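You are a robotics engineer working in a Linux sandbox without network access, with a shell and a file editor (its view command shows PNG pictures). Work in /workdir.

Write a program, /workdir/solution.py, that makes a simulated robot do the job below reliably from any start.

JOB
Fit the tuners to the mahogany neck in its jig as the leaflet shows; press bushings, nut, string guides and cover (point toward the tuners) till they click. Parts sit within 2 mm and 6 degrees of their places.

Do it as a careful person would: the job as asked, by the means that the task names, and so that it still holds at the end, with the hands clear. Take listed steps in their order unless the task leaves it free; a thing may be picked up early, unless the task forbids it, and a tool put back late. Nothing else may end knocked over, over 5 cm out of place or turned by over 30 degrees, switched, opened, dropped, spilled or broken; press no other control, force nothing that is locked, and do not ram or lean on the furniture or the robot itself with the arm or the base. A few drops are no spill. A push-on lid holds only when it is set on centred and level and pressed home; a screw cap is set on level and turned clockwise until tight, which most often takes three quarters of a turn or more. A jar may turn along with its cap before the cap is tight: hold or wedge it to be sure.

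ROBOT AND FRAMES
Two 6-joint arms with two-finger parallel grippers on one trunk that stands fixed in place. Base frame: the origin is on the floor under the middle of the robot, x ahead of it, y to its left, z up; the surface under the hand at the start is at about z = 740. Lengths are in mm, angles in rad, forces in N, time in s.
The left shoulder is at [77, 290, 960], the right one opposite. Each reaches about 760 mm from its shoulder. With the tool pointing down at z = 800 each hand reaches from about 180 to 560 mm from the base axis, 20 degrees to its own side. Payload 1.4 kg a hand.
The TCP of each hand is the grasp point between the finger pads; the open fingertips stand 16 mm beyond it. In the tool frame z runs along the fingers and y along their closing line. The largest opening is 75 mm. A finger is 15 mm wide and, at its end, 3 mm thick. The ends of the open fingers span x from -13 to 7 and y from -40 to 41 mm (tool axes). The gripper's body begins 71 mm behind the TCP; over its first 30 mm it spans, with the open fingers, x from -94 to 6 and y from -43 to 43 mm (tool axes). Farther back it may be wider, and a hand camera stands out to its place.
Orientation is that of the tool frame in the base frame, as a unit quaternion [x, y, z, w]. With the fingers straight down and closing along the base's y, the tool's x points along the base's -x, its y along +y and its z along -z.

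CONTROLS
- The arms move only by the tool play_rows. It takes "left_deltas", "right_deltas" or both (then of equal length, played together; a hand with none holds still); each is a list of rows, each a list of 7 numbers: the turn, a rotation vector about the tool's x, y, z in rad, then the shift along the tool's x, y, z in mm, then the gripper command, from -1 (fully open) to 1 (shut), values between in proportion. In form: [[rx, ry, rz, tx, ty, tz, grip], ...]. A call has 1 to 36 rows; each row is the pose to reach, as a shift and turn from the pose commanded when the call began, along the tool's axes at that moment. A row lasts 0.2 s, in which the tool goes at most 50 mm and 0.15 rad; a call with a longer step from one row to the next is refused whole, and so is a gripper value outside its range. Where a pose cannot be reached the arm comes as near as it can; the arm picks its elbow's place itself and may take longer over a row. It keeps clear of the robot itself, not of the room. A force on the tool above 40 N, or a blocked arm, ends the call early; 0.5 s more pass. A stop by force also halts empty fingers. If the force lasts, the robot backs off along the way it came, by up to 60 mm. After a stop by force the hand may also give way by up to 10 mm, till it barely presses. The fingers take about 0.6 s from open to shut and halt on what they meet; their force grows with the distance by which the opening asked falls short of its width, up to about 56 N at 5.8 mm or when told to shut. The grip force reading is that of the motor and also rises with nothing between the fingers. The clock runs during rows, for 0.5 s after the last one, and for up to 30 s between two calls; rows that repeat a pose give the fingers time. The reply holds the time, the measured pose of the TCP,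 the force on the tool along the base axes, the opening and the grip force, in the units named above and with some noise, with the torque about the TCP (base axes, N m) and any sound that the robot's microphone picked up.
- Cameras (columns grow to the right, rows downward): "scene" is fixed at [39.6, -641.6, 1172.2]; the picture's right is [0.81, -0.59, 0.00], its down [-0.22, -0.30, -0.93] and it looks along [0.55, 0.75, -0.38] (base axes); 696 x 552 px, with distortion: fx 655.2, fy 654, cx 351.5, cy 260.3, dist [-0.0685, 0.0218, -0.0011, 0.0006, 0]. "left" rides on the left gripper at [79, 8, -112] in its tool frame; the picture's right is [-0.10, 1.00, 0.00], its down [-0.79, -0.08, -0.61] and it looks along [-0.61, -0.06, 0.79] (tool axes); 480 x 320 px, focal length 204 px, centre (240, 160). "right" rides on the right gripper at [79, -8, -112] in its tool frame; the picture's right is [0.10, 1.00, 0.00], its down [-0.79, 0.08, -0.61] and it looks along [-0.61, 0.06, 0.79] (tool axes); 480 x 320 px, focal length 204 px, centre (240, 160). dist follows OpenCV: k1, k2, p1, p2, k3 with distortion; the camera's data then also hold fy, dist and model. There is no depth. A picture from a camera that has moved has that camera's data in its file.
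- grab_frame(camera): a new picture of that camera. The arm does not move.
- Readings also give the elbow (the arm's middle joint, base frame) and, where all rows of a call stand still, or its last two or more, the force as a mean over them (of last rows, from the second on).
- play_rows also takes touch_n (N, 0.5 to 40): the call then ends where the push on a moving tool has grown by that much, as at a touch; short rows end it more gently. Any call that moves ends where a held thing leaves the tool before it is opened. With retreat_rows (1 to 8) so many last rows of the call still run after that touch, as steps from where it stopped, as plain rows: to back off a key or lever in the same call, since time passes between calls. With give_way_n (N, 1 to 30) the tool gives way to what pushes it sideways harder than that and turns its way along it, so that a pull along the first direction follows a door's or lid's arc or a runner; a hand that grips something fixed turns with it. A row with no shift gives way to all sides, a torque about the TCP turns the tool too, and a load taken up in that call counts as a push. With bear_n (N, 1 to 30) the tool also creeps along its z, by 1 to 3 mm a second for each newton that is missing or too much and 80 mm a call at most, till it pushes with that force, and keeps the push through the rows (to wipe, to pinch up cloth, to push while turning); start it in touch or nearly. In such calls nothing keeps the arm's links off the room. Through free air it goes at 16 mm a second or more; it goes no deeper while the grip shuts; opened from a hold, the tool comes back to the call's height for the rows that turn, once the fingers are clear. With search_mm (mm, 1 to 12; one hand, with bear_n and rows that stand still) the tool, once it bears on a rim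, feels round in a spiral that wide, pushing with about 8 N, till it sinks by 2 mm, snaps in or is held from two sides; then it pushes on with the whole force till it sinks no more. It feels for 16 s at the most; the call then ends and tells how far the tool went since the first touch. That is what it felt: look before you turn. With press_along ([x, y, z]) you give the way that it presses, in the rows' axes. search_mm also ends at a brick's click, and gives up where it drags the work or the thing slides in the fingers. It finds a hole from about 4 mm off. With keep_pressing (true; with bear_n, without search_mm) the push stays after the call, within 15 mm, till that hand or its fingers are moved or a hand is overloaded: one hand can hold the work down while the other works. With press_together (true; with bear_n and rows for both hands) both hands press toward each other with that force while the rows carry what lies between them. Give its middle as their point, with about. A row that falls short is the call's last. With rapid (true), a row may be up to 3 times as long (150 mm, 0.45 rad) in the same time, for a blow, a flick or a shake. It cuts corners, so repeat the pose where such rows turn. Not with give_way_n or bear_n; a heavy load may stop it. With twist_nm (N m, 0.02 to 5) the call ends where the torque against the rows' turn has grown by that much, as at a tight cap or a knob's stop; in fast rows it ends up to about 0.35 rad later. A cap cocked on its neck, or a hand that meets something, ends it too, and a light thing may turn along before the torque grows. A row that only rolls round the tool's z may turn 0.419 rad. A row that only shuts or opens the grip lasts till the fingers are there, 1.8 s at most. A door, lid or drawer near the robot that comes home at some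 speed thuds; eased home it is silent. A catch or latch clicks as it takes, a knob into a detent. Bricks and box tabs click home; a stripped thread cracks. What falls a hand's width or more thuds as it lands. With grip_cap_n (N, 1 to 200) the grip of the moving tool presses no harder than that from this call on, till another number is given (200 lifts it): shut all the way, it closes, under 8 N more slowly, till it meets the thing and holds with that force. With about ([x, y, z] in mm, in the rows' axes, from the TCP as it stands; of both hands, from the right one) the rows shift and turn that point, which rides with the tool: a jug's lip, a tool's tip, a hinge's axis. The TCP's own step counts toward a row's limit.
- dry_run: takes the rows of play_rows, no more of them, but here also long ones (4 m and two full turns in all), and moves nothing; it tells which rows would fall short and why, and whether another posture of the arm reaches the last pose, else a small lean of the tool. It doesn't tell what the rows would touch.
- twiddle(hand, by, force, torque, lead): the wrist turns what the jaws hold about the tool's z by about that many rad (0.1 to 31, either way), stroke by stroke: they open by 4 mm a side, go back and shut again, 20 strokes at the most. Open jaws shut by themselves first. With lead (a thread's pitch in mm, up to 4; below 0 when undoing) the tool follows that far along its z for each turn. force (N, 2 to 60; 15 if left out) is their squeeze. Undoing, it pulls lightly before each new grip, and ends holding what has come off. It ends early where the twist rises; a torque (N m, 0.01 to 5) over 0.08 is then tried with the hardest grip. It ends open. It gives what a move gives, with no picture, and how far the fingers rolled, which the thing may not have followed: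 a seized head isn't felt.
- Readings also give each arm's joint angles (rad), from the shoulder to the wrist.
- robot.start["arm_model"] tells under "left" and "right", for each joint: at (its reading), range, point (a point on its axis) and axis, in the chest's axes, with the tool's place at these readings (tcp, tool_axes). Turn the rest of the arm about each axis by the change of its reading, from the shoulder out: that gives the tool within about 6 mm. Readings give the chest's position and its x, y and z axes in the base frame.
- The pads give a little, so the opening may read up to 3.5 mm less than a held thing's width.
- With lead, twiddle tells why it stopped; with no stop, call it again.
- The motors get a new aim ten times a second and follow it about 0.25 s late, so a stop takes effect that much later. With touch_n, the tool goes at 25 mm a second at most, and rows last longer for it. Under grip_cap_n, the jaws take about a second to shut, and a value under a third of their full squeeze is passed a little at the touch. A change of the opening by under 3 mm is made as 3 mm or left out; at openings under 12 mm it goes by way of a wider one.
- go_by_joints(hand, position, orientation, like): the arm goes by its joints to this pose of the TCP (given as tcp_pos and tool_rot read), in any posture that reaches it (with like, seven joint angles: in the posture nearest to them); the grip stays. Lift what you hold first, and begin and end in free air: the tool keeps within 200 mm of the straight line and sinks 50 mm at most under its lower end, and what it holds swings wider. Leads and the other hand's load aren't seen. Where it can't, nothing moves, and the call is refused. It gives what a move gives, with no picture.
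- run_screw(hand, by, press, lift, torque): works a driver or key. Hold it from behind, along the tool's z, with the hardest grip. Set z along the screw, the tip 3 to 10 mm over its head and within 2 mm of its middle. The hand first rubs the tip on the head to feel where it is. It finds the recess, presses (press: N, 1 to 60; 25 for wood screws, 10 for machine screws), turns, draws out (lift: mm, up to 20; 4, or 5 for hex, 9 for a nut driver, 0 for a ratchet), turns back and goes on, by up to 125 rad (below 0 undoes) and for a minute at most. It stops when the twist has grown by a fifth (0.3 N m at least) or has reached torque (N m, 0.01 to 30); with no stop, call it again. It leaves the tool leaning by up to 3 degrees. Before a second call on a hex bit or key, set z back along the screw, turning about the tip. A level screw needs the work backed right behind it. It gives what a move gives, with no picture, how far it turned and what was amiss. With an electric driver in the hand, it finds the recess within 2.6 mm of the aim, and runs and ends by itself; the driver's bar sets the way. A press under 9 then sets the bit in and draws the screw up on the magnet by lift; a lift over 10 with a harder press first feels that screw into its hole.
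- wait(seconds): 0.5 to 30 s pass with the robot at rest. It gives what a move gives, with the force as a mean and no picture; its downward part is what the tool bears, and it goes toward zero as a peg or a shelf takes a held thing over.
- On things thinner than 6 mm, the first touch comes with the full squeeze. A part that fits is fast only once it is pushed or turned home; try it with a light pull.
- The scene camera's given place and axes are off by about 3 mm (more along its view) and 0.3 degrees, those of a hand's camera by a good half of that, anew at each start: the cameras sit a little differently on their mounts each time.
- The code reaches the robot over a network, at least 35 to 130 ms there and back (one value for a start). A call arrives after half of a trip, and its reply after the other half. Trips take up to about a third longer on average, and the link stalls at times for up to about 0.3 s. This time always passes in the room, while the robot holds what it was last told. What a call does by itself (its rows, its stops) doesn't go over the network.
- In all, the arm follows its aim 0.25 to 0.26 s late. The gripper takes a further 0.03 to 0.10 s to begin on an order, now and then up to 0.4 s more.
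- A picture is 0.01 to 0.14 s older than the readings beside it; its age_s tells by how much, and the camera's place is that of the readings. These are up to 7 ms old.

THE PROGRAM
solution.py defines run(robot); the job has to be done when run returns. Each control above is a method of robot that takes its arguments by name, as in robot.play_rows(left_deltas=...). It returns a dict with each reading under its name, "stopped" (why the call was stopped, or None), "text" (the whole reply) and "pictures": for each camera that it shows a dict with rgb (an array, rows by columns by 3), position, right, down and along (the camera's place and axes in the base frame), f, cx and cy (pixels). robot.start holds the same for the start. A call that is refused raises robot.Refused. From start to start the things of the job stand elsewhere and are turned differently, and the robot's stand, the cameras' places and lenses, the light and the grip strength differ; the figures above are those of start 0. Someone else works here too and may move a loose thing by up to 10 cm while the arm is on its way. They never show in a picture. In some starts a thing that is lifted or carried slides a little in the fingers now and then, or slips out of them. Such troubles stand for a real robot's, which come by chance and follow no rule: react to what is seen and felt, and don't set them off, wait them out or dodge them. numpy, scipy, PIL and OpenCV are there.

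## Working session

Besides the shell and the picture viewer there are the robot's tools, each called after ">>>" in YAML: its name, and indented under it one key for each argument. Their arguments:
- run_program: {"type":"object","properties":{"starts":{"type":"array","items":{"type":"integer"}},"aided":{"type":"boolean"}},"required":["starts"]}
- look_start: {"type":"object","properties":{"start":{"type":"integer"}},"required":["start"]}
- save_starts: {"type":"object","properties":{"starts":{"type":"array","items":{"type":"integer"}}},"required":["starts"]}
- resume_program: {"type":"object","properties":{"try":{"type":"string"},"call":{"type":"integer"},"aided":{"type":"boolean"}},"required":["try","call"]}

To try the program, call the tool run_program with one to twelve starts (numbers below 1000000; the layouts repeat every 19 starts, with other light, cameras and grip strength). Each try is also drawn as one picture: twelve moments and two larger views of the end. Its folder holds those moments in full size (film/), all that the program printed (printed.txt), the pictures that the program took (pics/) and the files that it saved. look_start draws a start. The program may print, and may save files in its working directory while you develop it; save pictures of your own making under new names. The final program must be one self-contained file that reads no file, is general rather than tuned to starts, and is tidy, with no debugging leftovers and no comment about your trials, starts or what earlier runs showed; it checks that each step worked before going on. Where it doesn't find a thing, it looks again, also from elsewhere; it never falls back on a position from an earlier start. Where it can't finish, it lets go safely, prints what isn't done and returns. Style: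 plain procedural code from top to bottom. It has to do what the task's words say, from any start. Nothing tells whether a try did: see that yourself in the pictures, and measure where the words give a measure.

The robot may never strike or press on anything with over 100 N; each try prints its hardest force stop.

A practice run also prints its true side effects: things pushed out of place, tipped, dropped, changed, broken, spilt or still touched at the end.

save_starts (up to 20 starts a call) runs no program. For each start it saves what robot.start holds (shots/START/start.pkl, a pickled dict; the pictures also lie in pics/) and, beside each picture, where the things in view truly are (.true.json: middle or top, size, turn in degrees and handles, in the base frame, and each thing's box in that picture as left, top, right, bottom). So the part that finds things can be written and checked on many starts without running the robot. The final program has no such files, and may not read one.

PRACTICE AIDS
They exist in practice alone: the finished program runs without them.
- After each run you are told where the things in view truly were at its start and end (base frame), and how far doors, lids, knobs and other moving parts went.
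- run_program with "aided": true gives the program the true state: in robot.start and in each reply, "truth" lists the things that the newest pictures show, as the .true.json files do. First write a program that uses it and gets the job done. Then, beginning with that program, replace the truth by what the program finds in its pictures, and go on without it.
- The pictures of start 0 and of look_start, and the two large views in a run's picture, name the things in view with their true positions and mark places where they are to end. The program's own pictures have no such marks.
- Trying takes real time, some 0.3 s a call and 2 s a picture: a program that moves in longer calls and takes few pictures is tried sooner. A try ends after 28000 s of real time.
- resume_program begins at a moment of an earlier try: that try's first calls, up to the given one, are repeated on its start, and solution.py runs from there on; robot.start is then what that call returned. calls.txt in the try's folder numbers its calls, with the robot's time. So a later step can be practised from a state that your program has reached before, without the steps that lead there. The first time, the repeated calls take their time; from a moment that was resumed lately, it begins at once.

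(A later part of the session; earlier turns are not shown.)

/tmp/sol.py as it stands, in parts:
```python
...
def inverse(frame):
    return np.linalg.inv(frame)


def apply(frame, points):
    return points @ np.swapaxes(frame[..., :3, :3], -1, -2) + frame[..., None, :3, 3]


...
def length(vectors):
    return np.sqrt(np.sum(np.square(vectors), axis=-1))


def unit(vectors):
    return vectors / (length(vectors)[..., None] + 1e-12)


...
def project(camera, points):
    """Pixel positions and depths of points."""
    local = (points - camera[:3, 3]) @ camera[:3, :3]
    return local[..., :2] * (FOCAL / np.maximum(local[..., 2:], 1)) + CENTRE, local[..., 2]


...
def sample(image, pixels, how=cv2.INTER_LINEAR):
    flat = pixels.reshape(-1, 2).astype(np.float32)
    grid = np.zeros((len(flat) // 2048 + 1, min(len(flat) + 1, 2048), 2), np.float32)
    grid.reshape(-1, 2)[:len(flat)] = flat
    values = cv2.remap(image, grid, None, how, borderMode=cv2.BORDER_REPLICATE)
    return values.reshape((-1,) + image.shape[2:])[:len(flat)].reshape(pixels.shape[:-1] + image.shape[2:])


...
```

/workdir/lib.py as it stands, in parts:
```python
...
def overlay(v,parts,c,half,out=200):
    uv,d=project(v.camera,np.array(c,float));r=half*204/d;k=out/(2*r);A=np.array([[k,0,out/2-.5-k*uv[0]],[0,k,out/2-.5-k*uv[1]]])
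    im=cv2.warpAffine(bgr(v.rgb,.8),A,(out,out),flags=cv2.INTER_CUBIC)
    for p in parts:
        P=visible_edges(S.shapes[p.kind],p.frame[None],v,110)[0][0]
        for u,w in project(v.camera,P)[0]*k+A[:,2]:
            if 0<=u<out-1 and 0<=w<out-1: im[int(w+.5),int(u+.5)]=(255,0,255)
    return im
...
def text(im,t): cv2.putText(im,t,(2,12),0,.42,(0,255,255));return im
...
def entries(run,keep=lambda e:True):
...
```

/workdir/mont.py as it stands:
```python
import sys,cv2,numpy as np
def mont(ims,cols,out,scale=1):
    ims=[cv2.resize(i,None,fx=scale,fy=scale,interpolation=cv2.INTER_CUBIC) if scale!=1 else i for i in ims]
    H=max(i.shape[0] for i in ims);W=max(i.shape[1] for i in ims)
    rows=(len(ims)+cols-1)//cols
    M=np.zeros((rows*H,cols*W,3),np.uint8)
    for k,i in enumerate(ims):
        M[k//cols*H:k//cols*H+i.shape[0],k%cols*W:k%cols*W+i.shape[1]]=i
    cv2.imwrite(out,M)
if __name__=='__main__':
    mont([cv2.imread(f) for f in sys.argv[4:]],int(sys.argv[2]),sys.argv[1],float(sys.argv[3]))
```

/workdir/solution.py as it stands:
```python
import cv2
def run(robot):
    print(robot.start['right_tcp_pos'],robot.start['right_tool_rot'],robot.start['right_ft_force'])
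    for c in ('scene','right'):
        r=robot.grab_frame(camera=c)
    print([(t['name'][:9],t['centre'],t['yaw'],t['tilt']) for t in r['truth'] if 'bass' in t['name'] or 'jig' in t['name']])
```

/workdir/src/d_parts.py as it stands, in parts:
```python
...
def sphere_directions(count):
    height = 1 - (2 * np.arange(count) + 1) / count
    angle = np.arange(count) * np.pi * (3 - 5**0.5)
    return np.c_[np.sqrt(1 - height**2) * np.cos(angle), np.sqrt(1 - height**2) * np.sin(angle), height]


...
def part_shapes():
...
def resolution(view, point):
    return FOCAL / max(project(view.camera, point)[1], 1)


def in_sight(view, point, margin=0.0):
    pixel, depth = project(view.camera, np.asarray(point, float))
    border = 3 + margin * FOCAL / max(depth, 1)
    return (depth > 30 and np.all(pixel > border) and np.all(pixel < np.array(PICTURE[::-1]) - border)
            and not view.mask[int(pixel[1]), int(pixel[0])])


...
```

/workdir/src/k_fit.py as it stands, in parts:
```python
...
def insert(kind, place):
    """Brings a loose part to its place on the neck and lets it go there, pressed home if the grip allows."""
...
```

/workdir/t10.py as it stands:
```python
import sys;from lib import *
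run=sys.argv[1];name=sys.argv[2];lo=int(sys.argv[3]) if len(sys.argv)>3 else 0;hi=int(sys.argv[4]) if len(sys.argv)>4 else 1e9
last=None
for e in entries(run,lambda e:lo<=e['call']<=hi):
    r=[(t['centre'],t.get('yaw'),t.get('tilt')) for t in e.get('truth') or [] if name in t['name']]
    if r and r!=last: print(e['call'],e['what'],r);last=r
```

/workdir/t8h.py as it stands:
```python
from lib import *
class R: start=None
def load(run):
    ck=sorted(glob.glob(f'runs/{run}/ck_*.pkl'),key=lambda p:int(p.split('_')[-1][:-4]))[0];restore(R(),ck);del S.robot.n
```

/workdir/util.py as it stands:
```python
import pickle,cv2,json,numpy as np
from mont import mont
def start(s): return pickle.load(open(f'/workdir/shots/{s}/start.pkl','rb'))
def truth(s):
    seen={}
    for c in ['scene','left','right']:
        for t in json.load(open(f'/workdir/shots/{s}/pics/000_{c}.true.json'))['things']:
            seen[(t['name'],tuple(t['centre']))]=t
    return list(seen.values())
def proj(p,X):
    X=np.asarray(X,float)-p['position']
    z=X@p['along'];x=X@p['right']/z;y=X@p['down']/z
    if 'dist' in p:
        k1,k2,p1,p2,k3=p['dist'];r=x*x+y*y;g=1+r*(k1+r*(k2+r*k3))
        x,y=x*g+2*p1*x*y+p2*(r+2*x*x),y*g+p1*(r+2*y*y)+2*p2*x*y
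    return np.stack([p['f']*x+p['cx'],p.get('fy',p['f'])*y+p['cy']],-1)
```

```bash
cd /workdir && sed -n 905,1770p runs/051_start0/log.txt | grep -v 'settle\|nudge' | sed 's/views=//; s/truth_=//; s/other=.*//' | cut -c1-170 | awk '/ tap /{printf "%s%s%s%s%s%s%s%s%s%s%s ",$3,$4,",",$5,$7,$8,",",$9,",",$10,$11;next}{print}' | sed 's/aim=//g; s/off=//g' | cut -c1-900
```

```text
1140 checkpoint name=bushing 6
1150 inspect m278/60,m141/87 part=<nut [-101.9  427.   742.5] t90 c0.71 e0.56> found=<nut [-101.7  426.8  742.7] t90 c0.82 e0.63>
1150 slots lead=0.30
1152 plan move=hand=left width=43.00 direct=False cost=21.04
1157 before view=m134/40 part=<nut [-102.1  427.2  742.7] t90 c0.60 e0.54> change=[-0.   0.   0.2 -0.3  0.3  0. ]
1161 shut miss=[ 0.1 -0.1 -0.1  0.2  0.2  0. ] width=41.80
1168 held view=m149/110 part=<nut [-127.4  332.9  763. ] t99 c1.06 e0.67> change=[-0.  -0.   0.1 -0.2  1.  -1.7] slid=False 
1170 aside [-0.1  0.3  0.3 -1.3 -0.8 -0.2] part=<nut [-128.7  331.2  752.9] t99 c0.00 e0.00>
1182 inspect m143/26,m133/44 part=<nut [-130.   330.4  752.7] t99 c0.00 e1.00> found=<nut [-131.8  339.8  752.1] t93 c0.85 e0.55>
1182 slots lead=-0.39
1184 plan move=hand=left width=43.00 direct=True cost=10.66
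1190 before view=m118/63 part=<nut [-129.8  329.6  751.5] t87 c0.93 e0.62> change=[-0.3  0.   0.2 -0.3 -0.9  0. ]
1206 shut miss=[-0.5 -0.2  0.3  0.5 -1.1  1.7] width=41.80
1214 held view=m127/30 part=<nut [  0.2 108.3 800.8] t1 c0.93 e0.54> change=[-0.3  0.2  0.  -0.   0.3 -1.1] slid=False 
[0.0.,0.]1.3-0.8,7.3], [-0.0.,0.]0.6-0.2,7.2], [0.,-0.5][,0.9,-1.7. [0.40.6,0.[3.2,-0.7,7.] [-0.9-0.2,0.[0.2,-2.9,7.] [0.8,-0.5][,2.9,-0.96.3] [-0.31.1,0.[-1.-0.2,6.6], [-0.6-1.1,0.[-0.5-1.,7.,] [1.20.5,0.[1.7,-0.,7.] [-1.30.5,0.[0.1,-0.5,6.5] [0.6,-1.4][,0.5,-0.56.6] [0.51.5,0.[0.40.6,6.2], [-1.4-0.8,0.[-0.6-1.3,6.4], [1.7,-0.4][,2.7,-2.26.9] [-1.1.5,0.[-1.21.7,6.6], [-0.2-1.9,0.[-0.5-1.9,6.3], [1.51.2,0.[2.51.9,6.7], [-2.0.1,0.[0.1,-3.1,7.3] [1.5,-1.5][,0.7,-1.56.8] [-0.12.1,0.[-0.52.6,6.6], [-1.4-1.7,0.[-1.1-2.1,6.7], [2.20.3,0.[3.60.1,7.,] [-1.91.3,0.[0.40.6,6.6], [0.5,-2.3][,1.5,-4.26.6] [1.22.1,0.[1.21.7,6.,] [-2.3-0.7,0.[-2.4-1.7,6.9], 1330 setback trouble=the nut won't go into its place
1337 held view=m114/3 part=<nut [-131.1  336.5  759.6] t7 c0.62 e0.61> change=[-1.4 -0.3  0.   0.  -0.1 -0.2] slid=False 
1340 aside [-0.3  0.4 -0.1 -0.7 -0.4  0.9] part=<nut [-130.2  336.7  749.3] t8 c0.00 e0.00>
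1352 measure m106/18,m82/82 part=<nut [ -0.2 104.4 788.9] t2 c-0.76 e0.34> [-2.5 -0.5  0.2 -0.8 -0.4 -1.7]
1362 inspect m220/58,m82/19 part=<nut [-130.9  336.3  750.3] t8 c0.00 e1.00> found=<nut [-131.2  337.9  749.2] t0 c1.01 e0.60>
1362 slots lead=0.25
1364 plan move=hand=left width=43.00 direct=True cost=1.70
1370 before view=m84/36 part=<nut [-131.   338.   749.2] t1 c0.72 e0.68> change=[-0.5 -0.2  0.2  0.2  0.  -0. ]
1374 shut miss=[-0.   0.1  0.1  0.5  0.5  0.3] width=41.80
1382 held view=m139/31 part=<nut [  0.  106.7 802.8] t1 c0.54 e0.81> change=[ 0.8  0.  -0.   0.   0.6  0.1] slid=False 
[0.0.,0.]3.5-1.8,6.7], [-0.0.,0.]0.3.2],, 1393 sink z=2.26
1395 inhand part=<nut [  2.5 104.1 792.4] t0 c0.00 e0.00>
1396 press force=5 read=[0.  0.8 6.7] moved=[ 0.2  0.   0.1  0.1  0.7 -0.5]
1397 press force=10 read=[-1.3  0.5 11.5] moved=[ 0.4  0.1  0.2 -0.2  1.6 -1.7]
1398 press force=15 read=[ 0.  -0.4 17. ] moved=[ 0.7  0.2  0.2 -0.7  2.  -2.3]
1399 press force=20 read=[ 0.6  0.2 22.1] moved=[ 0.7  0.4  0.2 -1.5  2.9 -4. ]
1400 press force=24 read=[-0.2  0.4 24.7] moved=[ 1.   0.7  0.2 -3.3  3.3 -5.4]
1401 press force=28 read=[ 0.2 -0.6 27.4] moved=[  1.3   1.6   0.2  -5.2   4.8 -10.4]
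1402 press force=31 read=[-0.2  0.1 30.4] moved=[  1.4   1.7   0.2  -5.5   5.2 -11. ]
1403   >> play_rows stopped in row 4 (left hand): the arm was blocked (hand on something outside); the commanded pose is now the measured one
1403 press force=34 read=[ 0.4 -0.4  2.3] moved=[-0.8  0.8  0.2 -0.7 -0.4 -0.3]
1415 measure m118/22,m87/87 part=<nut [  0.3 105.5 791.5] t2 c0.17 e0.71> [ 1.6 -0.3 -0.7 -0.2  0.6  0.9]
1415 pressplan hand=left cost=-0.12 yaw=330 pitch=20
1429 touch part=<nut [  0.3 105.5 791.5] t2 c0.00 e1.00> miss=[-1.5  0.6 -2.9]
1430 press force=5 read=[-1.1  0.7  4.2] moved=[ 0.4  0.4  0.3 -1.8  1.3 -2.9]
1431 press force=10 read=[-2.1  0.7  8.5] moved=[ 0.7  0.5  0.3 -1.7  2.4 -4.1]
1432 press force=15 read=[-1.1 -0.1 12.6] moved=[ 0.8  0.5  0.3 -2.3  2.9 -5.3]
1433   >> play_rows heard: snap
1433 press force=20 read=[-1.6  1.  18.8] moved=[ 1.1  0.7  0.1 -3.2  2.7 -6.9]
1436 checkpoint name=the nut
1445 inspect m131/0,m162/49 part=<cover [-157.3  278.5  747.2] t38 c0.82 e0.54> found=<cover [-157.5  277.1  747.7] t39 c0.76 e0.62>
1447 plan move=hand=left width=20.80 direct=False cost=6.46
1452 before view=m187/13 part=<cover [-157.5  277.2  747.7] t39 c-0.03 e0.63> change=[-0.1  0.   0.7  0.   0.2  0. ]
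1456 shut miss=[ 0.1  0.2  0.3 -0.1 -0.2 -0.3] width=18.50
1463 held view=m126/33 part=<cover [-80.8 121.7 749.3] t1 c0.67 e0.62> change=[ 0.   0.1  0.5  0.3 -0.5 -1.5] slid=False 
1465 aside [ 0.2 -0.2  0.1  0.6 -0.3 -0.4] part=<cover [-80. 120. 740.] t0 c0.00 e0.00>
1477 inspect m73/9,m204/27 part=<cover [-79.4 119.7 739.6] t0 c0.00 e1.00> found=<cover [-79.1 120.9 740.4] t0 c0.95 e0.69>
1479 plan move=hand=left width=20.80 direct=True cost=2.41
1485 before view=m138/30 part=<cover [-79.3 120.4 740.4] t0 c0.93 e0.76> change=[ 0.1 -0.1 -0.1 -0.2 -0.5 -0. ]
1493 shut miss=[ 0.8  1.  -0.4  1.7 -0.4  0.1] width=18.20
1500 held view=m127/19 part=<cover [  0.6  76.7 792.1] t1 c0.59 e0.57> change=[ 0.7 -0.1 -0.1 -0.  -0.5  0.9] slid=False 
[0.0.,0.]3.-1.,3.7], [-0.0.,0.]0.3-0.5,0.8], 1511 sink z=0.93
[0.,-0.5][-0.1,-1.2,0.6] 1517 sink z=0.06
[0.40.6,0.[3.30.1,3.4], [-0.9-0.2,0.[-3.2-0.7,2.6], [0.8,-0.5][,2.3,-0.82.7] [-0.31.1,0.[0.21.3,2.7], [-0.6-1.1,0.[0.5,-1.8,1.5] 1541 sink z=1.40
[1.20.5,0.[0.80.8,2.8], [-1.30.5,0.[1.,-0.1,3.5] [0.6,-1.4][,2.6,-3.23.3] [0.51.5,0.[2.41.8,3.6], [-1.4-0.8,0.[0.6,-2.7,3.2] [1.7,-0.4][,2.5,-0.33.3] [-1.1.5,0.[-0.21.,3.6], [-0.2-1.9,0.[0.9,-3.5,2.9] [1.51.2,0.[1.42.,3.2], [-2.0.1,0.[-0.9-0.5,2.5], [1.5,-1.5][,4.8,-2.93.2] [-0.12.1,0.[3.0.6,3.1], [-1.4-1.7,0.[-0.4-3.2,2.7], [2.20.3,0.[3.9,-0.5,3.6] [-1.91.3,0.[0.71.3,3.3], [0.5,-2.3][,1.,-3.12.8] [1.22.1,0.[0.32.2,3.5], [-2.3-0.7,0.[-3.-0.9,3.5], 1620 setback trouble=the cover won't go into its place
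1626 held view=m91/24 part=<cover [-81.  121.8 751.1] t2 c0.84 e0.57> change=[-1.7 -0.  -0.1 -0.1 -0.4  0.4] slid=False 
1629 aside [ 0.1  0.2  0.2 -1.   0.   1. ] part=<cover [-80. 120. 740.] t0 c0.00 e0.00>
1641 measure m47/40,m109/11 part=<cover [  0.   77.9 783.2] t8 c-0.77 e0.26> [ 7.4 -3.1  0.2 -0.5  2.1  4.8]
1651 inspect m72/7,m210/30 part=<cover [-81. 120. 741.] t0 c0.00 e1.00> found=<nut [-77.9  97.3 742.4] t75 c0.33 e0.22>
1651 setback trouble=the cover isn't where it was
1747 recount m31/1,m0/0,m0/0,m0/0,m84/81,m136/92,m292/177,m276/113,m245/84,m77/45,m135/95,m148/148,m135/61,m339/49,m191/53,m89/10,m33/0,m0/0,m277/43 found=<cover [-72.3  
1758 measure m58/49,m116/13 part=<cover [ -2.9  76.5 782.9] t16 c-0.64 e0.15> [ 0.8 15.9 -1.5 -3.3  0.8  4.4]
1769 inspect m130/23,m276/82 part=<cover [-72.3  92.2 740. ] t0 c0.95 e0.52> found=<cover [-72.9  92.2 740.6] t0 c0.96 e0.68>
1771 plan move=hand=left width=20.80 direct=True cost=2.40
1776 before view=m79/15 part=<cover [-72.8  91.9 740.6] t0 c0.90 e0.73> change=[-0.1 -0.1 -0.   0.1 -0.3 -0. ]
1791 shut miss=[-0.  -1.1  0.2 -0.7  0.4  0.5] width=18.20
1798 held view=m133/21 part=<cover [  0.6  76.3 793.6] t1 c0.72 e0.53> change=[ 0.1  0.1 -0.  -0.1 -1.   0.6] slid=False 
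[0.0.,0.]1.2-0.4,2.6], [-0.0.,0.]1.6-0.1,3.,] [0.,-0.5][-0.1,-0.9,1.2] 1814 sink z=-0.10
[0.40.6,0.[1.41.4,3.1], [-0.9-0.2,0.[-0.-1.2,0.8], 1823 sink z=-0.31
1835 measure m44/36,m118/10 part=<cover [ -0.1  75.5 780.1] t1 c0.92 e0.63> [-0.1  1.4 -0.6 -0.5 -0.2  1.7]
1835 pressplan hand=left cost=-0.07 yaw=330 pitch=25
1849 touch part=<cover [ -0.1  75.5 780.1] t1 c0.00 e1.00> miss=[-0.8 -0.1 -2.2]
1850 press force=5 read=[-2.5  1.6  4.9] moved=[ 0.1  0.1  0.  -1.3  1.  -2.9]
1851 press force=10 read=[-1.9  0.9 10.1] moved=[ 0.2  0.2  0.  -2.   1.3 -3.8]
1852 press force=15 read=[-1.5  1.2 14.9] moved=[ 0.4  0.4  0.2 -2.4  1.8 -5.3]
1853   >> play_rows heard: snap
1853 press force=20 read=[-0.3 -1.2 19.5] moved=[ 0.6  0.6  0.2 -3.5  3.1 -7.1]
1856 checkpoint name=the cover
1867 inspect m38/16,m215/36 part=<guide [ 78.1  16.8 741.8] t73 c0.54 e0.16> found=<guide [ 59.4   2.9 744.3] t74 c0.51 e0.20>
```

```bash
cd /workdir && cat > t26.py <<'E'
import sys,glob,re
for pat in sys.argv[1:]:
  for d in sorted(glob.glob(f'runs/{pat}*')):
    out=[];n=0;kind=None
    for l in open(d+'/log.txt'):
        w=l.split()
        if len(w)<2: continue
        if w[1]=='held': kind=re.search(r'part=<(\D+) \[',l).group(1)
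        if w[1]=='tap': n+=1
        elif w[1] not in('nudge','settle','sink','>>','held') and n: out.append(f"{kind.split()[-1][:3]}{n}{'!' if w[1] in('setback','lost') else ''}");n=0
    print(d[5:],' '.join(out))
E
python t26.py 045 047 048 049 05; python - <<'E'
from lib import *
ims=[]
for e in entries('051_start0',lambda e:e['call'] in(1352,1415,1641,1758,1835) and e['what']=='measure'):
    for v in e['views']:
        ims.append(text(overlay(v,[],apply(e['body']['neck'],np.array([[0,92.,20]]))[0],36,345),str(e['call'])))
mont(ims[:8],4,'v/a.png')
E
```

```text
045_start0 tun1 tun3 tun2 tun1 tun5 tun1 bus3 bus1 bus5 bus2 bus1 bus2 bus1 bus1 bus5 bus2 bus1 bus3 bus3 bus5 bus3 bus5
045_start2 tun1
045_start3 tun26! tun1
045_start9 tun4 tun1
047_start0 tun26! tun3 tun4 tun2 tun1 tun1 tun1 bus1 bus1 bus2 bus3 bus1 bus3 nut14 cov4 cov26! cov26! cov10 cov1
047_start2 tun1 tun17 tun4 tun2 tun1 tun3 bus2 bus2 bus26 bus1 bus1 bus2 bus1 bus1
047_start3 tun1 tun1 tun3 tun1 tun3 tun1 bus2 bus1 bus1 bus1 bus2
047_start9 tun15 tun10 tun15 tun26! tun1 tun1 tun1
048_start2 
048_start21 
048_start40 
049_start2 
050_start2 
050_start21 
051_start0 tun7 tun4 tun8 tun4 tun1 tun1 bus1 bus1 bus1 bus2 bus1 bus1 nut26! nut2 cov26! cov5 gui1 gui1
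051_start2 tun1 tun18 tun26! tun1 tun1 tun1
051_start3 tun5 tun7 tun1 tun5 tun5 tun2 bus2 bus10 bus10 bus2 bus1 bus7
051_start9 tun10 tun26! tun13Traceback (most recent call last):
  File "/workdir/t26.py", line 5, in <module>
    for l in open(d+'/log.txt'):
             ~~~~^^^^^^^^^^^^^^
FileNotFoundError: [Errno 2] No such file or directory: 'runs/052_start2/log.txt'
```

View /workdir/v/a.png

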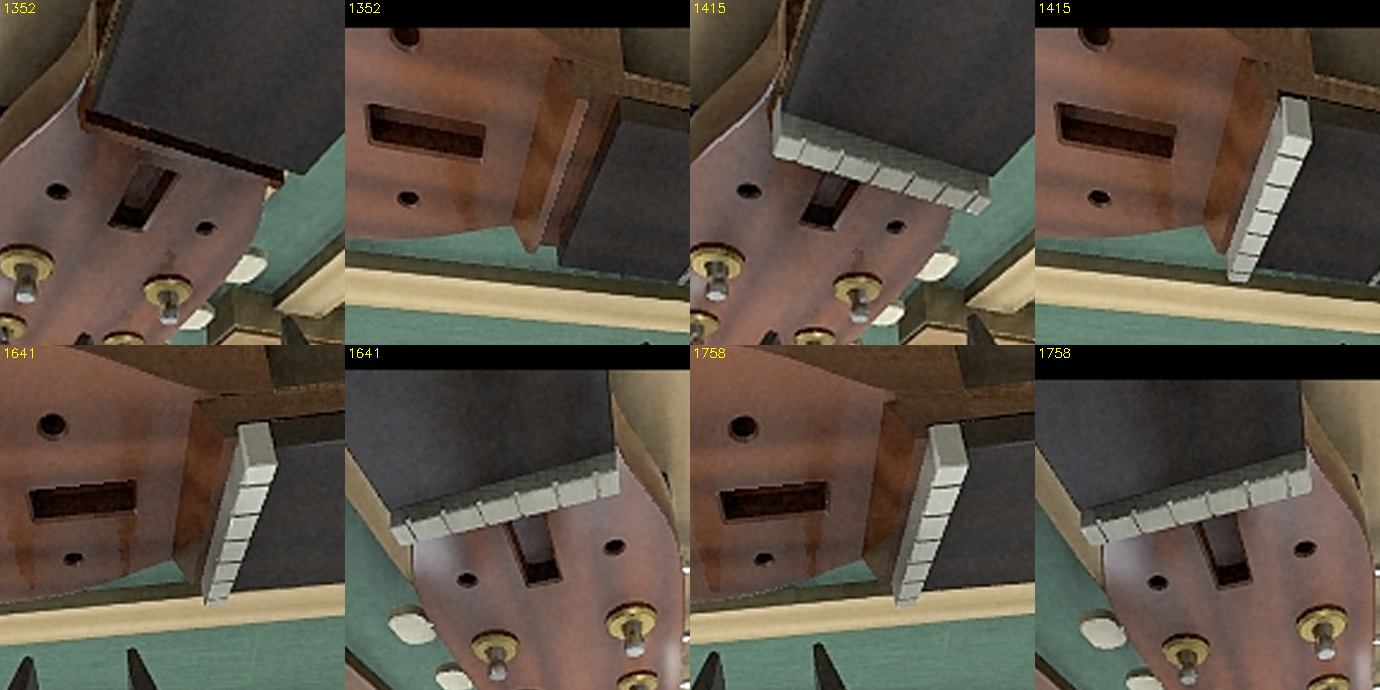

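```bash
cd /workdir && cat > t27.py <<'E'
from lib import *
import matplotlib
E
python - <<'E'
from lib import *
import glob,os
# consistency map of lines along x in the neck frame
ys=np.arange(88,112,.1);zs=np.arange(12,32,.1);A=np.zeros((len(zs),len(ys)));n=0
C=[]
for run,hi in (('051_start0',1400),('051_start3',1900),('047_start0',1500)):
    for e in entries(run,lambda e:e['what'] in('measure','held','neck') and e['call']<hi and e['body']['neck'][0,3]<10):
        if e['what']=='held' and e['part'].kind=='nut': continue
        for v in e.get('views',[e.get('view')]):
            N=e['body']['neck'];c=apply(N,np.array([[0,100.,24]]))[0]
            if v.neck_matches<25 or not in_sight(v,c,15) or resolution(v,c)<1.15: continue
            cam=inverse(N)@v.camera;g=np.sqrt(v.rgb.astype('f4')+2)
            def prof(dy,dz):
                P=np.stack(np.broadcast_arrays(np.linspace(-14,14,15)[:,None,None],ys[None,None]+dy,zs[None,:,None]+dz),-1)
                return np.mean([sample(g,project(cam,p)[0],cv2.INTER_CUBIC) for p in P],0)
            s=cam[1:3,3]-[100,24];s=s/length(s);d=np.array([s[1],-s[0]])*.45
            G=length(prof(*d)-prof(*-d));C.append((np.degrees(np.arctan2(s[0],s[1])),G))
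C.sort(key=lambda c:c[0]);print([int(c[0]) for c in C])
a=np.array([c[0] for c in C]);w=1/np.exp(-((a[:,None]-a)/8)**2).sum(1)
A=sum(k*np.log(c[1]+.25) for k,c in zip(w,C))/w.sum()
A=(A-A.min())/np.ptp(A);im=cv2.applyColorMap((A[::-1]**2*255).astype('u1'),cv2.COLORMAP_INFERNO);im=cv2.resize(im,None,fx=4,fy=4)
for y in range(88,112,2): cv2.putText(im,str(y),(int((y-88)*40)-8,790),0,.45,(0,255,0));cv2.line(im,(int((y-88)*40),0),(int((y-88)*40),770),(0,70,0))
for z in range(12,32,2): cv2.putText(im,str(z),(2,int((32-z)*40)),0,.45,(0,255,0));cv2.line(im,(20,int((32-z)*40)),(960,int((32-z)*40)),(0,70,0))
cv2.imwrite('v/a.png',im)
E
```

```text
[-66, -66, -66, -65, -65, -65, -64, -64, -63, -62, -60, -60, -58, -54, -52, -51, -51, -35, -35, -35, -25, -17, -4, 3, 4, 12, 12, 13, 13, 13, 13, 13, 13, 13, 13, 14]
```

View /workdir/v/a.png

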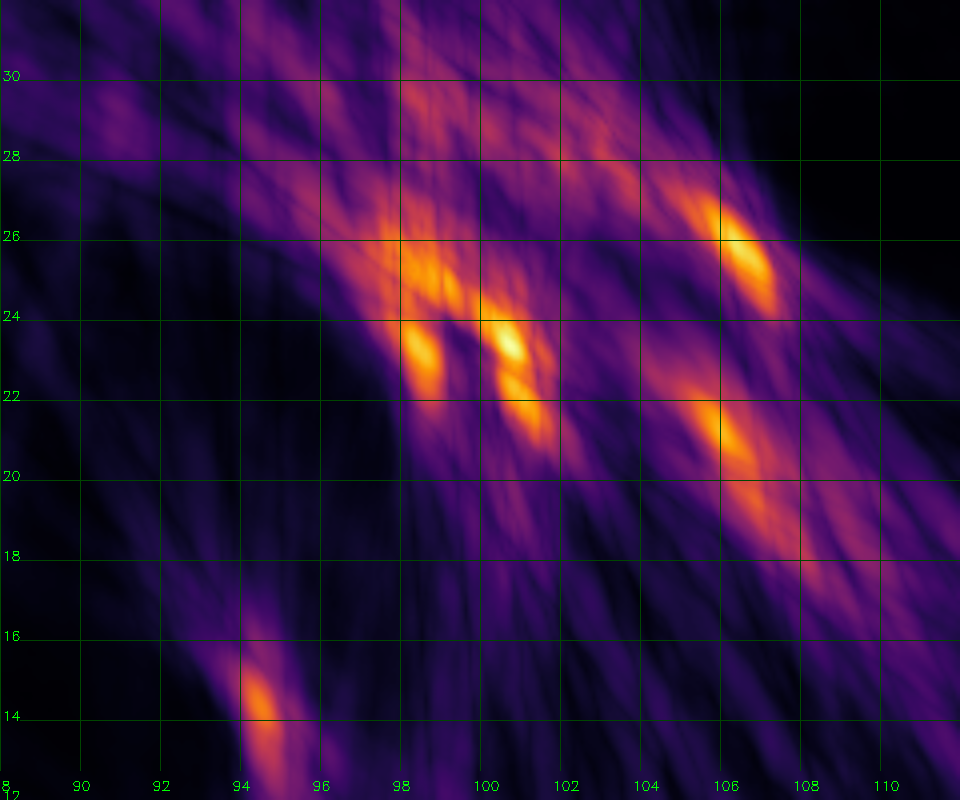

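```bash
cd /workdir
python - <<'E'
from lib import *
from scipy.spatial import ConvexHull
S.shapes=part_shapes()
for kind in('near tuner','cover'):
  m=S.shapes[kind];C=np.vstack([b.corners for b in m.solids]);H=ConvexHull(C)
  for com in ([(2,1.5,8),(4,2,10)] if 'tuner' in kind else [(0,0,6),(0,1,5)]):
    com=np.array(com,float);R={}
    for u in sphere_directions(400):
        for it in range(400):
            h=C@u;k=h.argmin();w=np.exp(-(h-h[k])/.03);p=(w@C)/w.sum();g=com-p;g-=u*(g@u);u=unit(u-.01*unit(g)*min(1,length(g))*(1-it/420))
        key=next((k for k in R if length(np.array(k)-u)<.12),tuple(u));R[key]=R.get(key,0)+1
    print(kind,com,[(np.round(k,2).tolist(),int(np.degrees(np.arccos(k[2]))),n) for k,n in sorted(R.items(),key=lambda a:-a[1]) if n>2])
E
python t10.py 051_start9 tuner 510 700 | cut -c1-330 | sed -n '1,30p' | awk 'NR%3==1'; cat t20.py; python - <<'E'
import sys;sys.path.insert(0,'/workdir')
from util import truth
for s in range(19):
    try: print(s,[(t['name'][:4],t.get('tilt')) for t in truth(s) if 'tuner' in t['name'] and 'bush' not in t['name'] and t.get('tilt')],end=' ')
    except Exception as e: print(e);break
E
```

```text
near tuner [2.  1.5 8. ] [([-0.0, -0.0, 1.0], 0, 109), ([-0.0, 0.97, -0.25], 104, 56), ([0.05, -0.92, -0.38], 112, 54), ([-0.0, 1.0, -0.0], 90, 47), ([0.97, 0.0, -0.25], 104, 38), ([1.0, 0.0, -0.0], 90, 35), ([0.08, -1.0, -0.0], 90, 28), ([-0.35, 0.86, -0.37], 111, 5), ([-0.08, -0.86, -0.5], 120, 5), ([-0.61, 0.31, -0.73], 137, 4), ([-0.62, 0.01, -0.79], 141, 4), ([0.03, -0.93, 0.37], 68, 3)]
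near tuner [ 4.  2. 10.] [([-0.0, 0.0, 1.0], 0, 92), ([0.06, -0.94, -0.34], 109, 82), ([-0.29, 0.91, -0.3], 107, 63), ([0.97, -0.0, -0.25], 104, 63), ([-0.0, 0.97, -0.25], 104, 47), ([-0.62, 0.0, -0.79], 141, 9), ([0.08, -1.0, -0.02], 91, 7), ([0.07, -0.99, -0.14], 98, 7), ([0.02, -0.88, 0.48], 61, 6), ([-0.57, 0.46, -0.68], 132, 4), ([-0.32, -0.65, -0.69], 133, 4), ([-0.52, -0.33, -0.79], 142, 4), ([-0.49, 0.65, -0.57], 124, 4)]
cover [0. 0. 6.] [([0.0, -0.0, -1.0], 179, 125), ([0.0, -0.0, 1.0], 0, 83), ([0.8, 0.07, 0.59], 53, 31), ([-0.85, 0.1, 0.51], 59, 30), ([-0.66, 0.0, 0.75], 41, 20), ([0.66, 0.0, 0.75], 41, 18), ([-0.97, 0.12, 0.19], 78, 15), ([0.98, 0.12, 0.17], 80, 13), ([0.92, 0.11, 0.37], 68, 6), ([0.99, 0.12, 0.04], 87, 5), ([0.35, -0.0, 0.94], 20, 4), ([-0.93, 0.11, 0.36], 68, 4), ([-0.98, 0.12, -0.14], 97, 4), ([0.89, 0.11, -0.45], 116, 4), ([-0.29, 0.04, -0.96], 163, 4), ([0.35, 0.04, -0.94], 159, 4), ([-0.41, -0.0, 0.91], 24, 3), ([-0.99, 0.12, 0.05], 87, 3), ([0.63, 0.08, -0.78], 140, 3), ([-0.5, 0.06, -0.86], 149, 3)]
cover [0. 1. 5.] [([0.0, 0.0, -1.0], 179, 116), ([0.0, -0.0, 1.0], 0, 95), ([0.66, 0.0, 0.75], 41, 32), ([-0.66, -0.0, 0.75], 41, 28), ([-0.76, 0.05, 0.65], 49, 18), ([0.82, 0.08, 0.57], 54, 13), ([0.74, 0.04, 0.67], 47, 10), ([-0.84, 0.09, 0.54], 57, 8), ([-0.96, 0.12, 0.27], 74, 7), ([0.88, 0.11, 0.47], 62, 5), ([-0.9, 0.11, 0.43], 64, 5), ([0.98, 0.12, 0.16], 80, 5), ([-0.41, -0.0, 0.91], 24, 4), ([0.94, 0.11, 0.32], 71, 4), ([-0.82, 0.1, -0.57], 124, 4), ([-0.55, -0.0, 0.83], 33, 3), ([-0.98, 0.12, 0.13], 82, 3), ([0.99, 0.12, -0.03], 91, 3), ([0.82, 0.1, -0.57], 124, 3)]
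510 measure [([519.0, -184.0, 762.0], -61.0, 90), ([578.0, -109.0, 777.0], -88.0, 0), ([578.0, -69.0, 777.0], -88.0, 0), ([459.0, -293.0, 767.0], -35.0, 0), ([555.0, -276.0, 767.0], -175.0, 0), ([626.0, -357.0, 762.0], -155.0, 20), ([418.0, 195.0, 753.0], 150.0, 0), ([406.0, 226.0, 754.0], 86.0, 6), ([409.0, 115.0, 753.0], 93.0,
from t8h import *
run,call_=sys.argv[1],int(sys.argv[2]);load(run)
e=next(entries(run,lambda e:e['call']==call_ and 'views' in e));V=[fat(v) for v in e['views']];S.body=e['body'];map_ground()
c=np.array([float(a) for a in sys.argv[3:5]]);area=[(c[0]-45,c[0]+45),(c[1]-45,c[1]+45)]
print([(t['name'],np.array(t['centre'])-S.origin,t['yaw'],t['tilt']) for t in e['truth'] if length((t['centre']-S.origin)[:2]-c)<45])
ims=[]
for mat,size,least in ((IVORY, 5, 0.18),):
  for spot in spots_of(V,mat,size,least,area):
    sh=views_on(V,spot)
    for k in S.shapes:
        if S.shapes[k].colour==mat:
            p=identify([k],sh,spot);print(spot,k,p.frame[:3,3],tilt(p).round(),'%.0f %.2f %.2f'%(p.score,p.colour,p.edges),resting_lift(S.shapes[k],p.frame).round(1))
            if 'tuner' in k: ims+=[overlay(v,[p],np.r_[c,750],45,300) for v in sh[:2]]
mont(ims,4,'v/a.png')
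0 [] 1 [('bass', 10), ('treb', 42)] 2 [('bass', 14)] 3 [('bass', 30), ('bass', 25), ('treb', 16), ('treb', 23)] 4 [('bass', 32)] 5 [('treb', 16), ('treb', 38)] 6 [] 7 [('treb', 31), ('treb', 15)] 8 [('bass', 48)] 9 [('treb', 20)] 10 [('treb', 18), ('treb', 33)] 11 [('bass', 26), ('bass', 15), ('bass', 9), ('treb', 37), ('treb', 17)] 12 [('bass', 28), ('treb', 16)] 13 [('bass', 38), ('treb', 27)] 14 [('treb', 30), ('treb', 34)] 15 [] 16 [('bass', 16), ('bass', 14)] 17 [('treb', 90), ('treb', 25)] 18 [('treb', 26)] 
```

```bash
cd /workdir && cat runs/0[2-5]*/log.txt | grep '>>' | grep -v dry_run | sed 's/^[0-9]* *>> //; s/[0-9.]\+/N/g; s/left/H/g; s/right/H/g; s/\(N, \)\+//g' | sort | uniq -c | sort -rn | cut -c1-330 | head -20; cat rec.py mk.py
```

```text
   3253 play_rows stops so far: N
    116 play_rows stops so far: N | stopped in row N (H hand): the arm was blocked (hand on something outside); the commanded pose is now the measured one
     37 play_rows heard: snap
     35 play_rows H hand out of reach, approached as far as the arm can: row N (row N: the arm would meet the robot's body; short by N mm and N rad)
      7 play_rows stopped in row N (H hand): the arm was blocked (hand on something outside); the commanded pose is now the measured one
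      3 play_rows stopped in row N (H hand): the held thing H the tool; the commanded pose is now the measured one
      3 play_rows stopped in row N (H hand): the force on the tool passed its limit at N N (the readings are from after the stop); the commanded pose is now the measured one
      2 play_rows the H tool went since the first touch: [-N]
      2 play_rows heard: snap | stops so far: N | stopped in row N (H hand): the arm was blocked (hand on something outside); the commanded pose is now the measured one
      1 play_rows the H tool went since the first touch: [--N]
      1 play_rows the H tool went since the first touch: [---N]
      1 play_rows stopped in row N (H hand): the force on the tool changed by as much as was asked; the commanded pose now lies on the row's line, as far along as the tool got
      1 play_rows heard: thud
      1 play_rows heard: snap | stopped in row N (H hand): the arm was blocked; the commanded pose is now the measured one
      1 play_rows heard: snap | stopped in row N (H hand): the arm was blocked (hand on something outside); the commanded pose is now the measured one
      1 play_rows heard: pop
# development: a stand-in for the robot that counts calls and keeps the truth
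class DevStop(BaseException): pass
class Tape:
    def __init__(s,robot):
        s.r=robot;s.start=robot.start;s.Refused=robot.Refused;s.n=0;s.made=0;s.limit=4500;s.truth=robot.start.get('truth')
    def __getattr__(s,name):
        f=getattr(s.r,name)
        def g(**k):
            s.n+=1;s.made+=1
            if s.made>s.limit: raise DevStop
            r=f(**k)
            if r.get('truth'): s.truth=r['truth']
            x=[l for l in r['text'].split('\n') if l and not l.startswith(('left_','right_','chest','time_s','left joints','right joints','head pan','truth','pictures'))]
            x=[l for l in x if not (l.startswith('stops so far'))]
            if name=='grab_frame': x=[l for l in x if 'heard' in l]
            if x and 'every row is in reach' not in x[0]:
                with open('log.txt','a') as o: print(s.n,'  >>',name,' | '.join(x)[:400],file=o)
            return r
        return g
# mk.py CHECKPOINT|- 'body' : writes an experiment as solution.py
import sys,textwrap
ck=sys.argv[1];body=sys.stdin.read()
open('/workdir/solution.py','w').write('''import os;os.environ['OMP_NUM_THREADS']='1';os.environ['OPENBLAS_NUM_THREADS']='1'
import sys;sys.path.insert(0,'/workdir')
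from lib import *
from rec import Tape,DevStop
def run(robot):
    robot=Tape(robot);t0=time.time()
    try:
        %s
%s
    except (Setback,DevStop) as e: print('STOP',repr(e))
    finally: savelog();print(robot.n,'%%.0fs'%%(time.time()-t0))
'''%("begin(robot)" if ck=='-' else "restore(robot,'/workdir/runs/%s.pkl')"%ck,textwrap.indent(body,' '*8)))
```

```bash
cd /workdir && cat ed.py && cat src/b_views.py | sed -n 1,135p
```

```text
def edit(p,*pairs):
    p='/workdir/'+p;s=open(p).read()
    for a,b in pairs:
        if isinstance(a,tuple):
            i=s.index(a[0]);j=s.index(a[1],i) if a[1] else len(s);s=s[:i]+b+s[j:]
        else:
            assert s.count(a)==1,(p,a,s.count(a));s=s.replace(a,b)
    open(p,'w').write(s)


# ---------------------------------------------------------------- pictures

FOCAL, CENTRE, PICTURE = 204.0, np.array([239.5, 159.5]), (320, 480)

# One finger in the tool frame, with y counted from its inner face: the outline that the camera
# sees, and its cross sections as (z, least x, greatest x, thickness).
FINGER_OUTLINE = np.array([[5.95, 18.35, -37.6], [5.83, 7.42, -11.29], [5.59, 2.69, 16.1], [5.82, 0, 15.15],
                           [-4.89, 0, 15.77], [-18.24, 0, 0.51], [-32.94, 0, -23.04]])
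FINGER_SECTIONS = np.array([[16, -5, 6, 2.8], [0, -17, 6, 5.5], [-11, -28, 6, 7.4], [-30, -50, 6, 15],
                            [-45, -80, 6, 21], [-60, -94, 6, 24], [-72, -94, 6, 24]])
GRIPPER_BODY = np.array([[135, 222], [200, 216], [280, 216], [345, 222], [385, 240], [385, 320], [95, 320], [95, 240]])
SHELF = np.array([160.0, 456, 842])  # the front left corner of a shelf on the trunk, in the base frame


def project(camera, points):
    """Pixel positions and depths of points."""
    local = (points - camera[:3, 3]) @ camera[:3, :3]
    return local[..., :2] * (FOCAL / np.maximum(local[..., 2:], 1)) + CENTRE, local[..., 2]


def rays(camera, pixels):
    local = np.concatenate([(pixels - CENTRE) / FOCAL, np.ones_like(pixels[..., :1])], -1)
    return unit(local @ camera[:3, :3].T)


def on_level(camera, pixels, height):
    """Where the rays through these pixels meet a level plane."""
    direction = rays(camera, np.asarray(pixels, float))
    return camera[:3, 3] + direction * ((height - camera[2, 3]) / np.minimum(direction[..., 2:], -1e-3))


def sample(image, pixels, how=cv2.INTER_LINEAR):
    flat = pixels.reshape(-1, 2).astype(np.float32)
    grid = np.zeros((len(flat) // 2048 + 1, min(len(flat) + 1, 2048), 2), np.float32)
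    grid.reshape(-1, 2)[:len(flat)] = flat
    values = cv2.remap(image, grid, None, how, borderMode=cv2.BORDER_REPLICATE)
    return values.reshape((-1,) + image.shape[2:])[:len(flat)].reshape(pixels.shape[:-1] + image.shape[2:])


def edge_geometry(camera, points, tangents):
    """Pixels of edge points, the edge's normals there, and the pixels per mm across the edge."""
    pixels, depth = project(camera, points)
    offset = (pixels - CENTRE) / FOCAL
    local = tangents @ camera[:3, :3]
    along = unit(local[..., :2] - offset * local[..., 2:])
    normals = np.stack([-along[..., 1], along[..., 0]], -1)
    gain = np.concatenate([normals, -np.sum(normals * offset, -1, keepdims=True)], -1) @ camera[:3, :3].T
    return pixels, normals, gain * (FOCAL / np.maximum(depth, 1))[..., None], depth


def best_peaks(strength, merit, steps):
    """For each row, the place of the peak in strength that has most merit, and that merit."""
    peak = np.zeros(strength.shape, bool)
    peak[:, 1:-1] = (strength[:, 1:-1] >= strength[:, :-2]) & (strength[:, 1:-1] > strength[:, 2:])
    merit = np.where(peak, merit, 0)
    rows, index = np.arange(len(merit)), np.clip(merit.argmax(1), 1, len(steps) - 2)
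    before, top, after = (strength[rows, index + k] for k in (-1, 0, 1))
    between = np.clip((before - after) / np.minimum(before - 2 * top + after, -1e-6), -1, 1)
    return steps[index] + between * (steps[1] - steps[0]) / 2, merit[rows, index]


def fill(image, pixels, value):
    if len(pixels):
        hull = cv2.convexHull(np.round(np.clip(pixels, -3e4, 3e4) * 16).astype(np.int32))
        cv2.fillConvexPoly(image, hull, value, shift=4)


def silhouette(camera, points):
    """Pixels of a convex set of points, cut off where it passes behind the camera."""
    depth = project(camera, points)[1] - 15
    front, back = np.nonzero((depth[:, None] > 0) & (depth[None] <= 0))
    cuts = points[front] + (points[back] - points[front]) * (depth[front] / (depth[front] - depth[back]))[:, None]
    return project(camera, np.vstack([points[depth > 0], cuts]))[0]


def robot_mask(hand, camera):
    """Where the picture shows the gripper or the shelf on the robot's trunk."""
    arm, mask = S.arm[hand], np.zeros(PICTURE, np.uint8)
    fill(mask, silhouette(camera, SHELF * [(1, 1, 1), (1, -1, 1), (-1, -1, 1), (-1, 1, 1)] - S.origin), 1)
    corners = np.array([[[x, y, z] for x in (low, high) for y in (0, thick)] for z, low, high, thick in FINGER_SECTIONS])
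    for side in (1, -1):
        pixels = project(inverse(arm.tool_in_camera), (corners + Y * arm.width / 2) * [1, side, 1])[0]
        for k in range(len(pixels) - 1):
            fill(mask, pixels[k:k + 2].reshape(-1, 2), 1)
    cv2.fillPoly(mask, [GRIPPER_BODY], 1)
    mask = cv2.dilate(mask, cv2.getStructuringElement(cv2.MORPH_ELLIPSE, (5, 5)))
    mask[[0, -1]] = mask[:, [0, -1]] = 1
    return mask


def snap(hand):
    """A picture from a hand's camera, with colours as log ratios against the green mat."""
    arm, picture = S.arm[hand], call("grab_frame", camera=hand)["pictures"][hand]
    given = pose(turn(turn_of(np.c_[picture["right"], picture["down"], picture["along"]])), picture["position"])
    arm.pictures += 1
    arm.mount = twisted(arm.mount, twist_between(arm.mount, inverse(arm.reading) @ given) / arm.pictures)
    arm.reading = given @ inverse(arm.mount)
    rgb = picture["rgb"].astype(np.float32)
    logs = np.log(rgb + 2)
    tone = np.dstack([logs[..., 0] - logs[..., 1], logs[..., 2] - logs[..., 1], logs[..., 1]])
    green = (tone[..., 0] < -0.17) & (tone[..., 1] < 0.0) & (rgb[..., 1] > 35)
    if green.sum() > 2500 or arm.mat is None:
        arm.mat = np.median(tone[green] if green.any() else tone.reshape(-1, 3), 0)
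    camera = true_camera(hand, arm.reading, arm.angles, arm.slack)
    return Record(hand=hand, rgb=rgb, tone=tone - arm.mat, mat=arm.mat, mask=robot_mask(hand, camera), camera=camera,
                  matches=0, neck_matches=0)


def fit_fingers(hand, shots):
    """Finds the tool's pose in the camera's frame from the fingers' outline at several openings."""
    arm, steps = S.arm[hand], np.arange(-8, 8.1, 0.5)
    points, tangents = np.concatenate([
        [np.linspace(start, end, count + 2)[1:-1], np.tile(unit(end - start), (count, 1))]
        for start, end, count in zip(FINGER_OUTLINE, FINGER_OUTLINE[1:], (8, 8, 1, 3, 7, 5))], 1)
    prior, twist = np.diag(1 / np.array([0.002] * 3 + [1.6] * 3) ** 2), np.zeros(6)
    for reach in (6, 4, 2.5, 1.5, 1.5):
        camera, normal, pull, count = twisted(arm.mount, twist), prior.copy(), -prior @ twist, 0
        for view, width in shots:
            for side in (1, -1):
                edge = (points + Y * width / 2) * [1, side, 1]
                pixels, normals, gain, _ = edge_geometry(camera, edge, tangents * [side, 1, side])
                profile = sample(view.rgb.mean(2), pixels[:, None] + normals[:, None] * steps[:, None], cv2.INTER_CUBIC)
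                rise = np.roll(profile, -1, 1) - np.roll(profile, 1, 1)
                error, merit = best_peaks(rise, rise * (abs(steps) < reach), steps)
                weight = (merit > 10) / (max(reach / 5, 0.25) ** 2 + error**2)
                slopes = -np.c_[np.cross(edge - camera[:3, 3], gain), gain]
                normal += slopes.T * weight @ slopes
                pull += slopes.T @ (weight * error)
                count += np.sum((merit > 10) & (abs(error) < 0.5))
        twist += np.linalg.solve(normal, pull)
    if count < 25 * len(shots):
        raise Setback(f"the {hand} fingers don't stand out in the picture")
    arm.tool_in_camera = inverse(twisted(arm.mount, twist))
```

```bash
cd /workdir && grep -n 'colour\b' src/*.py | grep -v 'seen.colour\|part.colour\|colour\[' | cut -c1-170; grep -n '\.centre\|\.radius' src/*.py | cut -c1-150; cat t9.py t8h.py
```

```text
src/c_bench.py:10:# Surfaces whose edges are landmarks: the colour channel that falls across the edge, the least and
src/d_parts.py:119:    return shape(solids, (33.5, offset, 5), 2.0, weight=(2, 1.5 * side, 8), spins=1, colour=IVORY, scatter=5, rests=[(Z, 28), (side * Y, 12)],
src/d_parts.py:134:        "bushing": shape(bushing, (0, 0, 6), 1.2, weight=(0, 0, 6), spins=0, colour=BRASS, scatter=4,
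src/d_parts.py:137:        "guide": shape(guide, (0, 0, 10), 1.1, weight=(0, 0, 11.5), spins=0, colour=STEEL, scatter=6,
src/d_parts.py:140:        "nut": shape(nut, (0, 0, 5), 1.8, weight=(0, 0, 5), spins=2, colour=IVORY, scatter=10,
src/d_parts.py:143:        "cover": shape(cover, (0, 0, 7.5), 1.7, weight=(0, 0, 6), spins=1, colour=IVORY, scatter=6,
src/d_parts.py:372:    colour = area_seen = edges = length_seen = 1e-6
src/d_parts.py:380:        colour = colour + np.sum(area * sample(maps.reshape(-1, PICTURE[1]), pixels), 1)
src/d_parts.py:385:    return colour + 4 * (edges - 0.15 * length_seen), colour / area_seen, edges / length_seen
src/d_parts.py:407:        score, colour, edges = appraise(model, views, frames)
src/d_parts.py:443:        wanted = [kind for kind, model in S.shapes.items() if model.colour == material and (kinds is None or kind in kinds)]
src/f_survey.py:155:        alike = [part for part in S.parts if S.shapes[part.kind].colour == S.shapes[kind].colour
src/h_handle.py:52:    kinds = [kind for kind, each in S.shapes.items() if each.colour == model.colour]
src/h_handle.py:85:    score, colour, edges = appraise(model, views, frames)
src/d_parts.py:291:    near = ground_at(spot + np.vstack([circle(0, 0, share * (model.radius + 4), 0, 24) for share in (0.3, 0.6, 1)]))
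src/d_parts.py:297:    frames = pose(rotations, spot - rotations @ model.centre)
src/d_parts.py:319:            left[length(marks - marks[chosen[-1]]).max(1) < 0.2 * model.radius + 1] = -np.inf
src/g_plan.py:177:    radius = S.shapes[kind].radius - 6 * kind.endswith("tuner")
src/h_handle.py:50:    views = close_views(apply(part.frame, model.hull).mean(0), model.radius)
src/h_handle.py:53:    area = [(spot[k] - model.radius - 8, spot[k] + model.radius + 8) for k in (0, 1)]
src/h_handle.py:104:    views = close_views(apply(goal, model.hull).mean(0), model.radius, count)
from t8 import *
for run,call in (('045_start9',258),('045_start9',386),('045_start3',85),('045_start3',393),('045_start2',86),('045_start0',83)):
  load(run)
  for e in entries(run,lambda e:e['call']==call and 'views' in e):
    S.body=e['body'];map_ground();V=[fat(v) for v in e['views']];t=time.time()
    P=find_parts(V,((TABLE_FRONT,215),(-400,620)))
    print(run,call,'%.0fs'%(time.time()-t),len(P),' '.join('%s(%d,%d e%.2f)'%(p.kind[:3],*mid(p)[:2],p.edges) for p in P if p.kind!='bushing' or p.edges<.3),sum(p.kind=='bushing' for p in P))
from lib import *
class R: start=None
def load(run):
    ck=sorted(glob.glob(f'runs/{run}/ck_*.pkl'),key=lambda p:int(p.split('_')[-1][:-4]))[0];restore(R(),ck);del S.robot.n
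```

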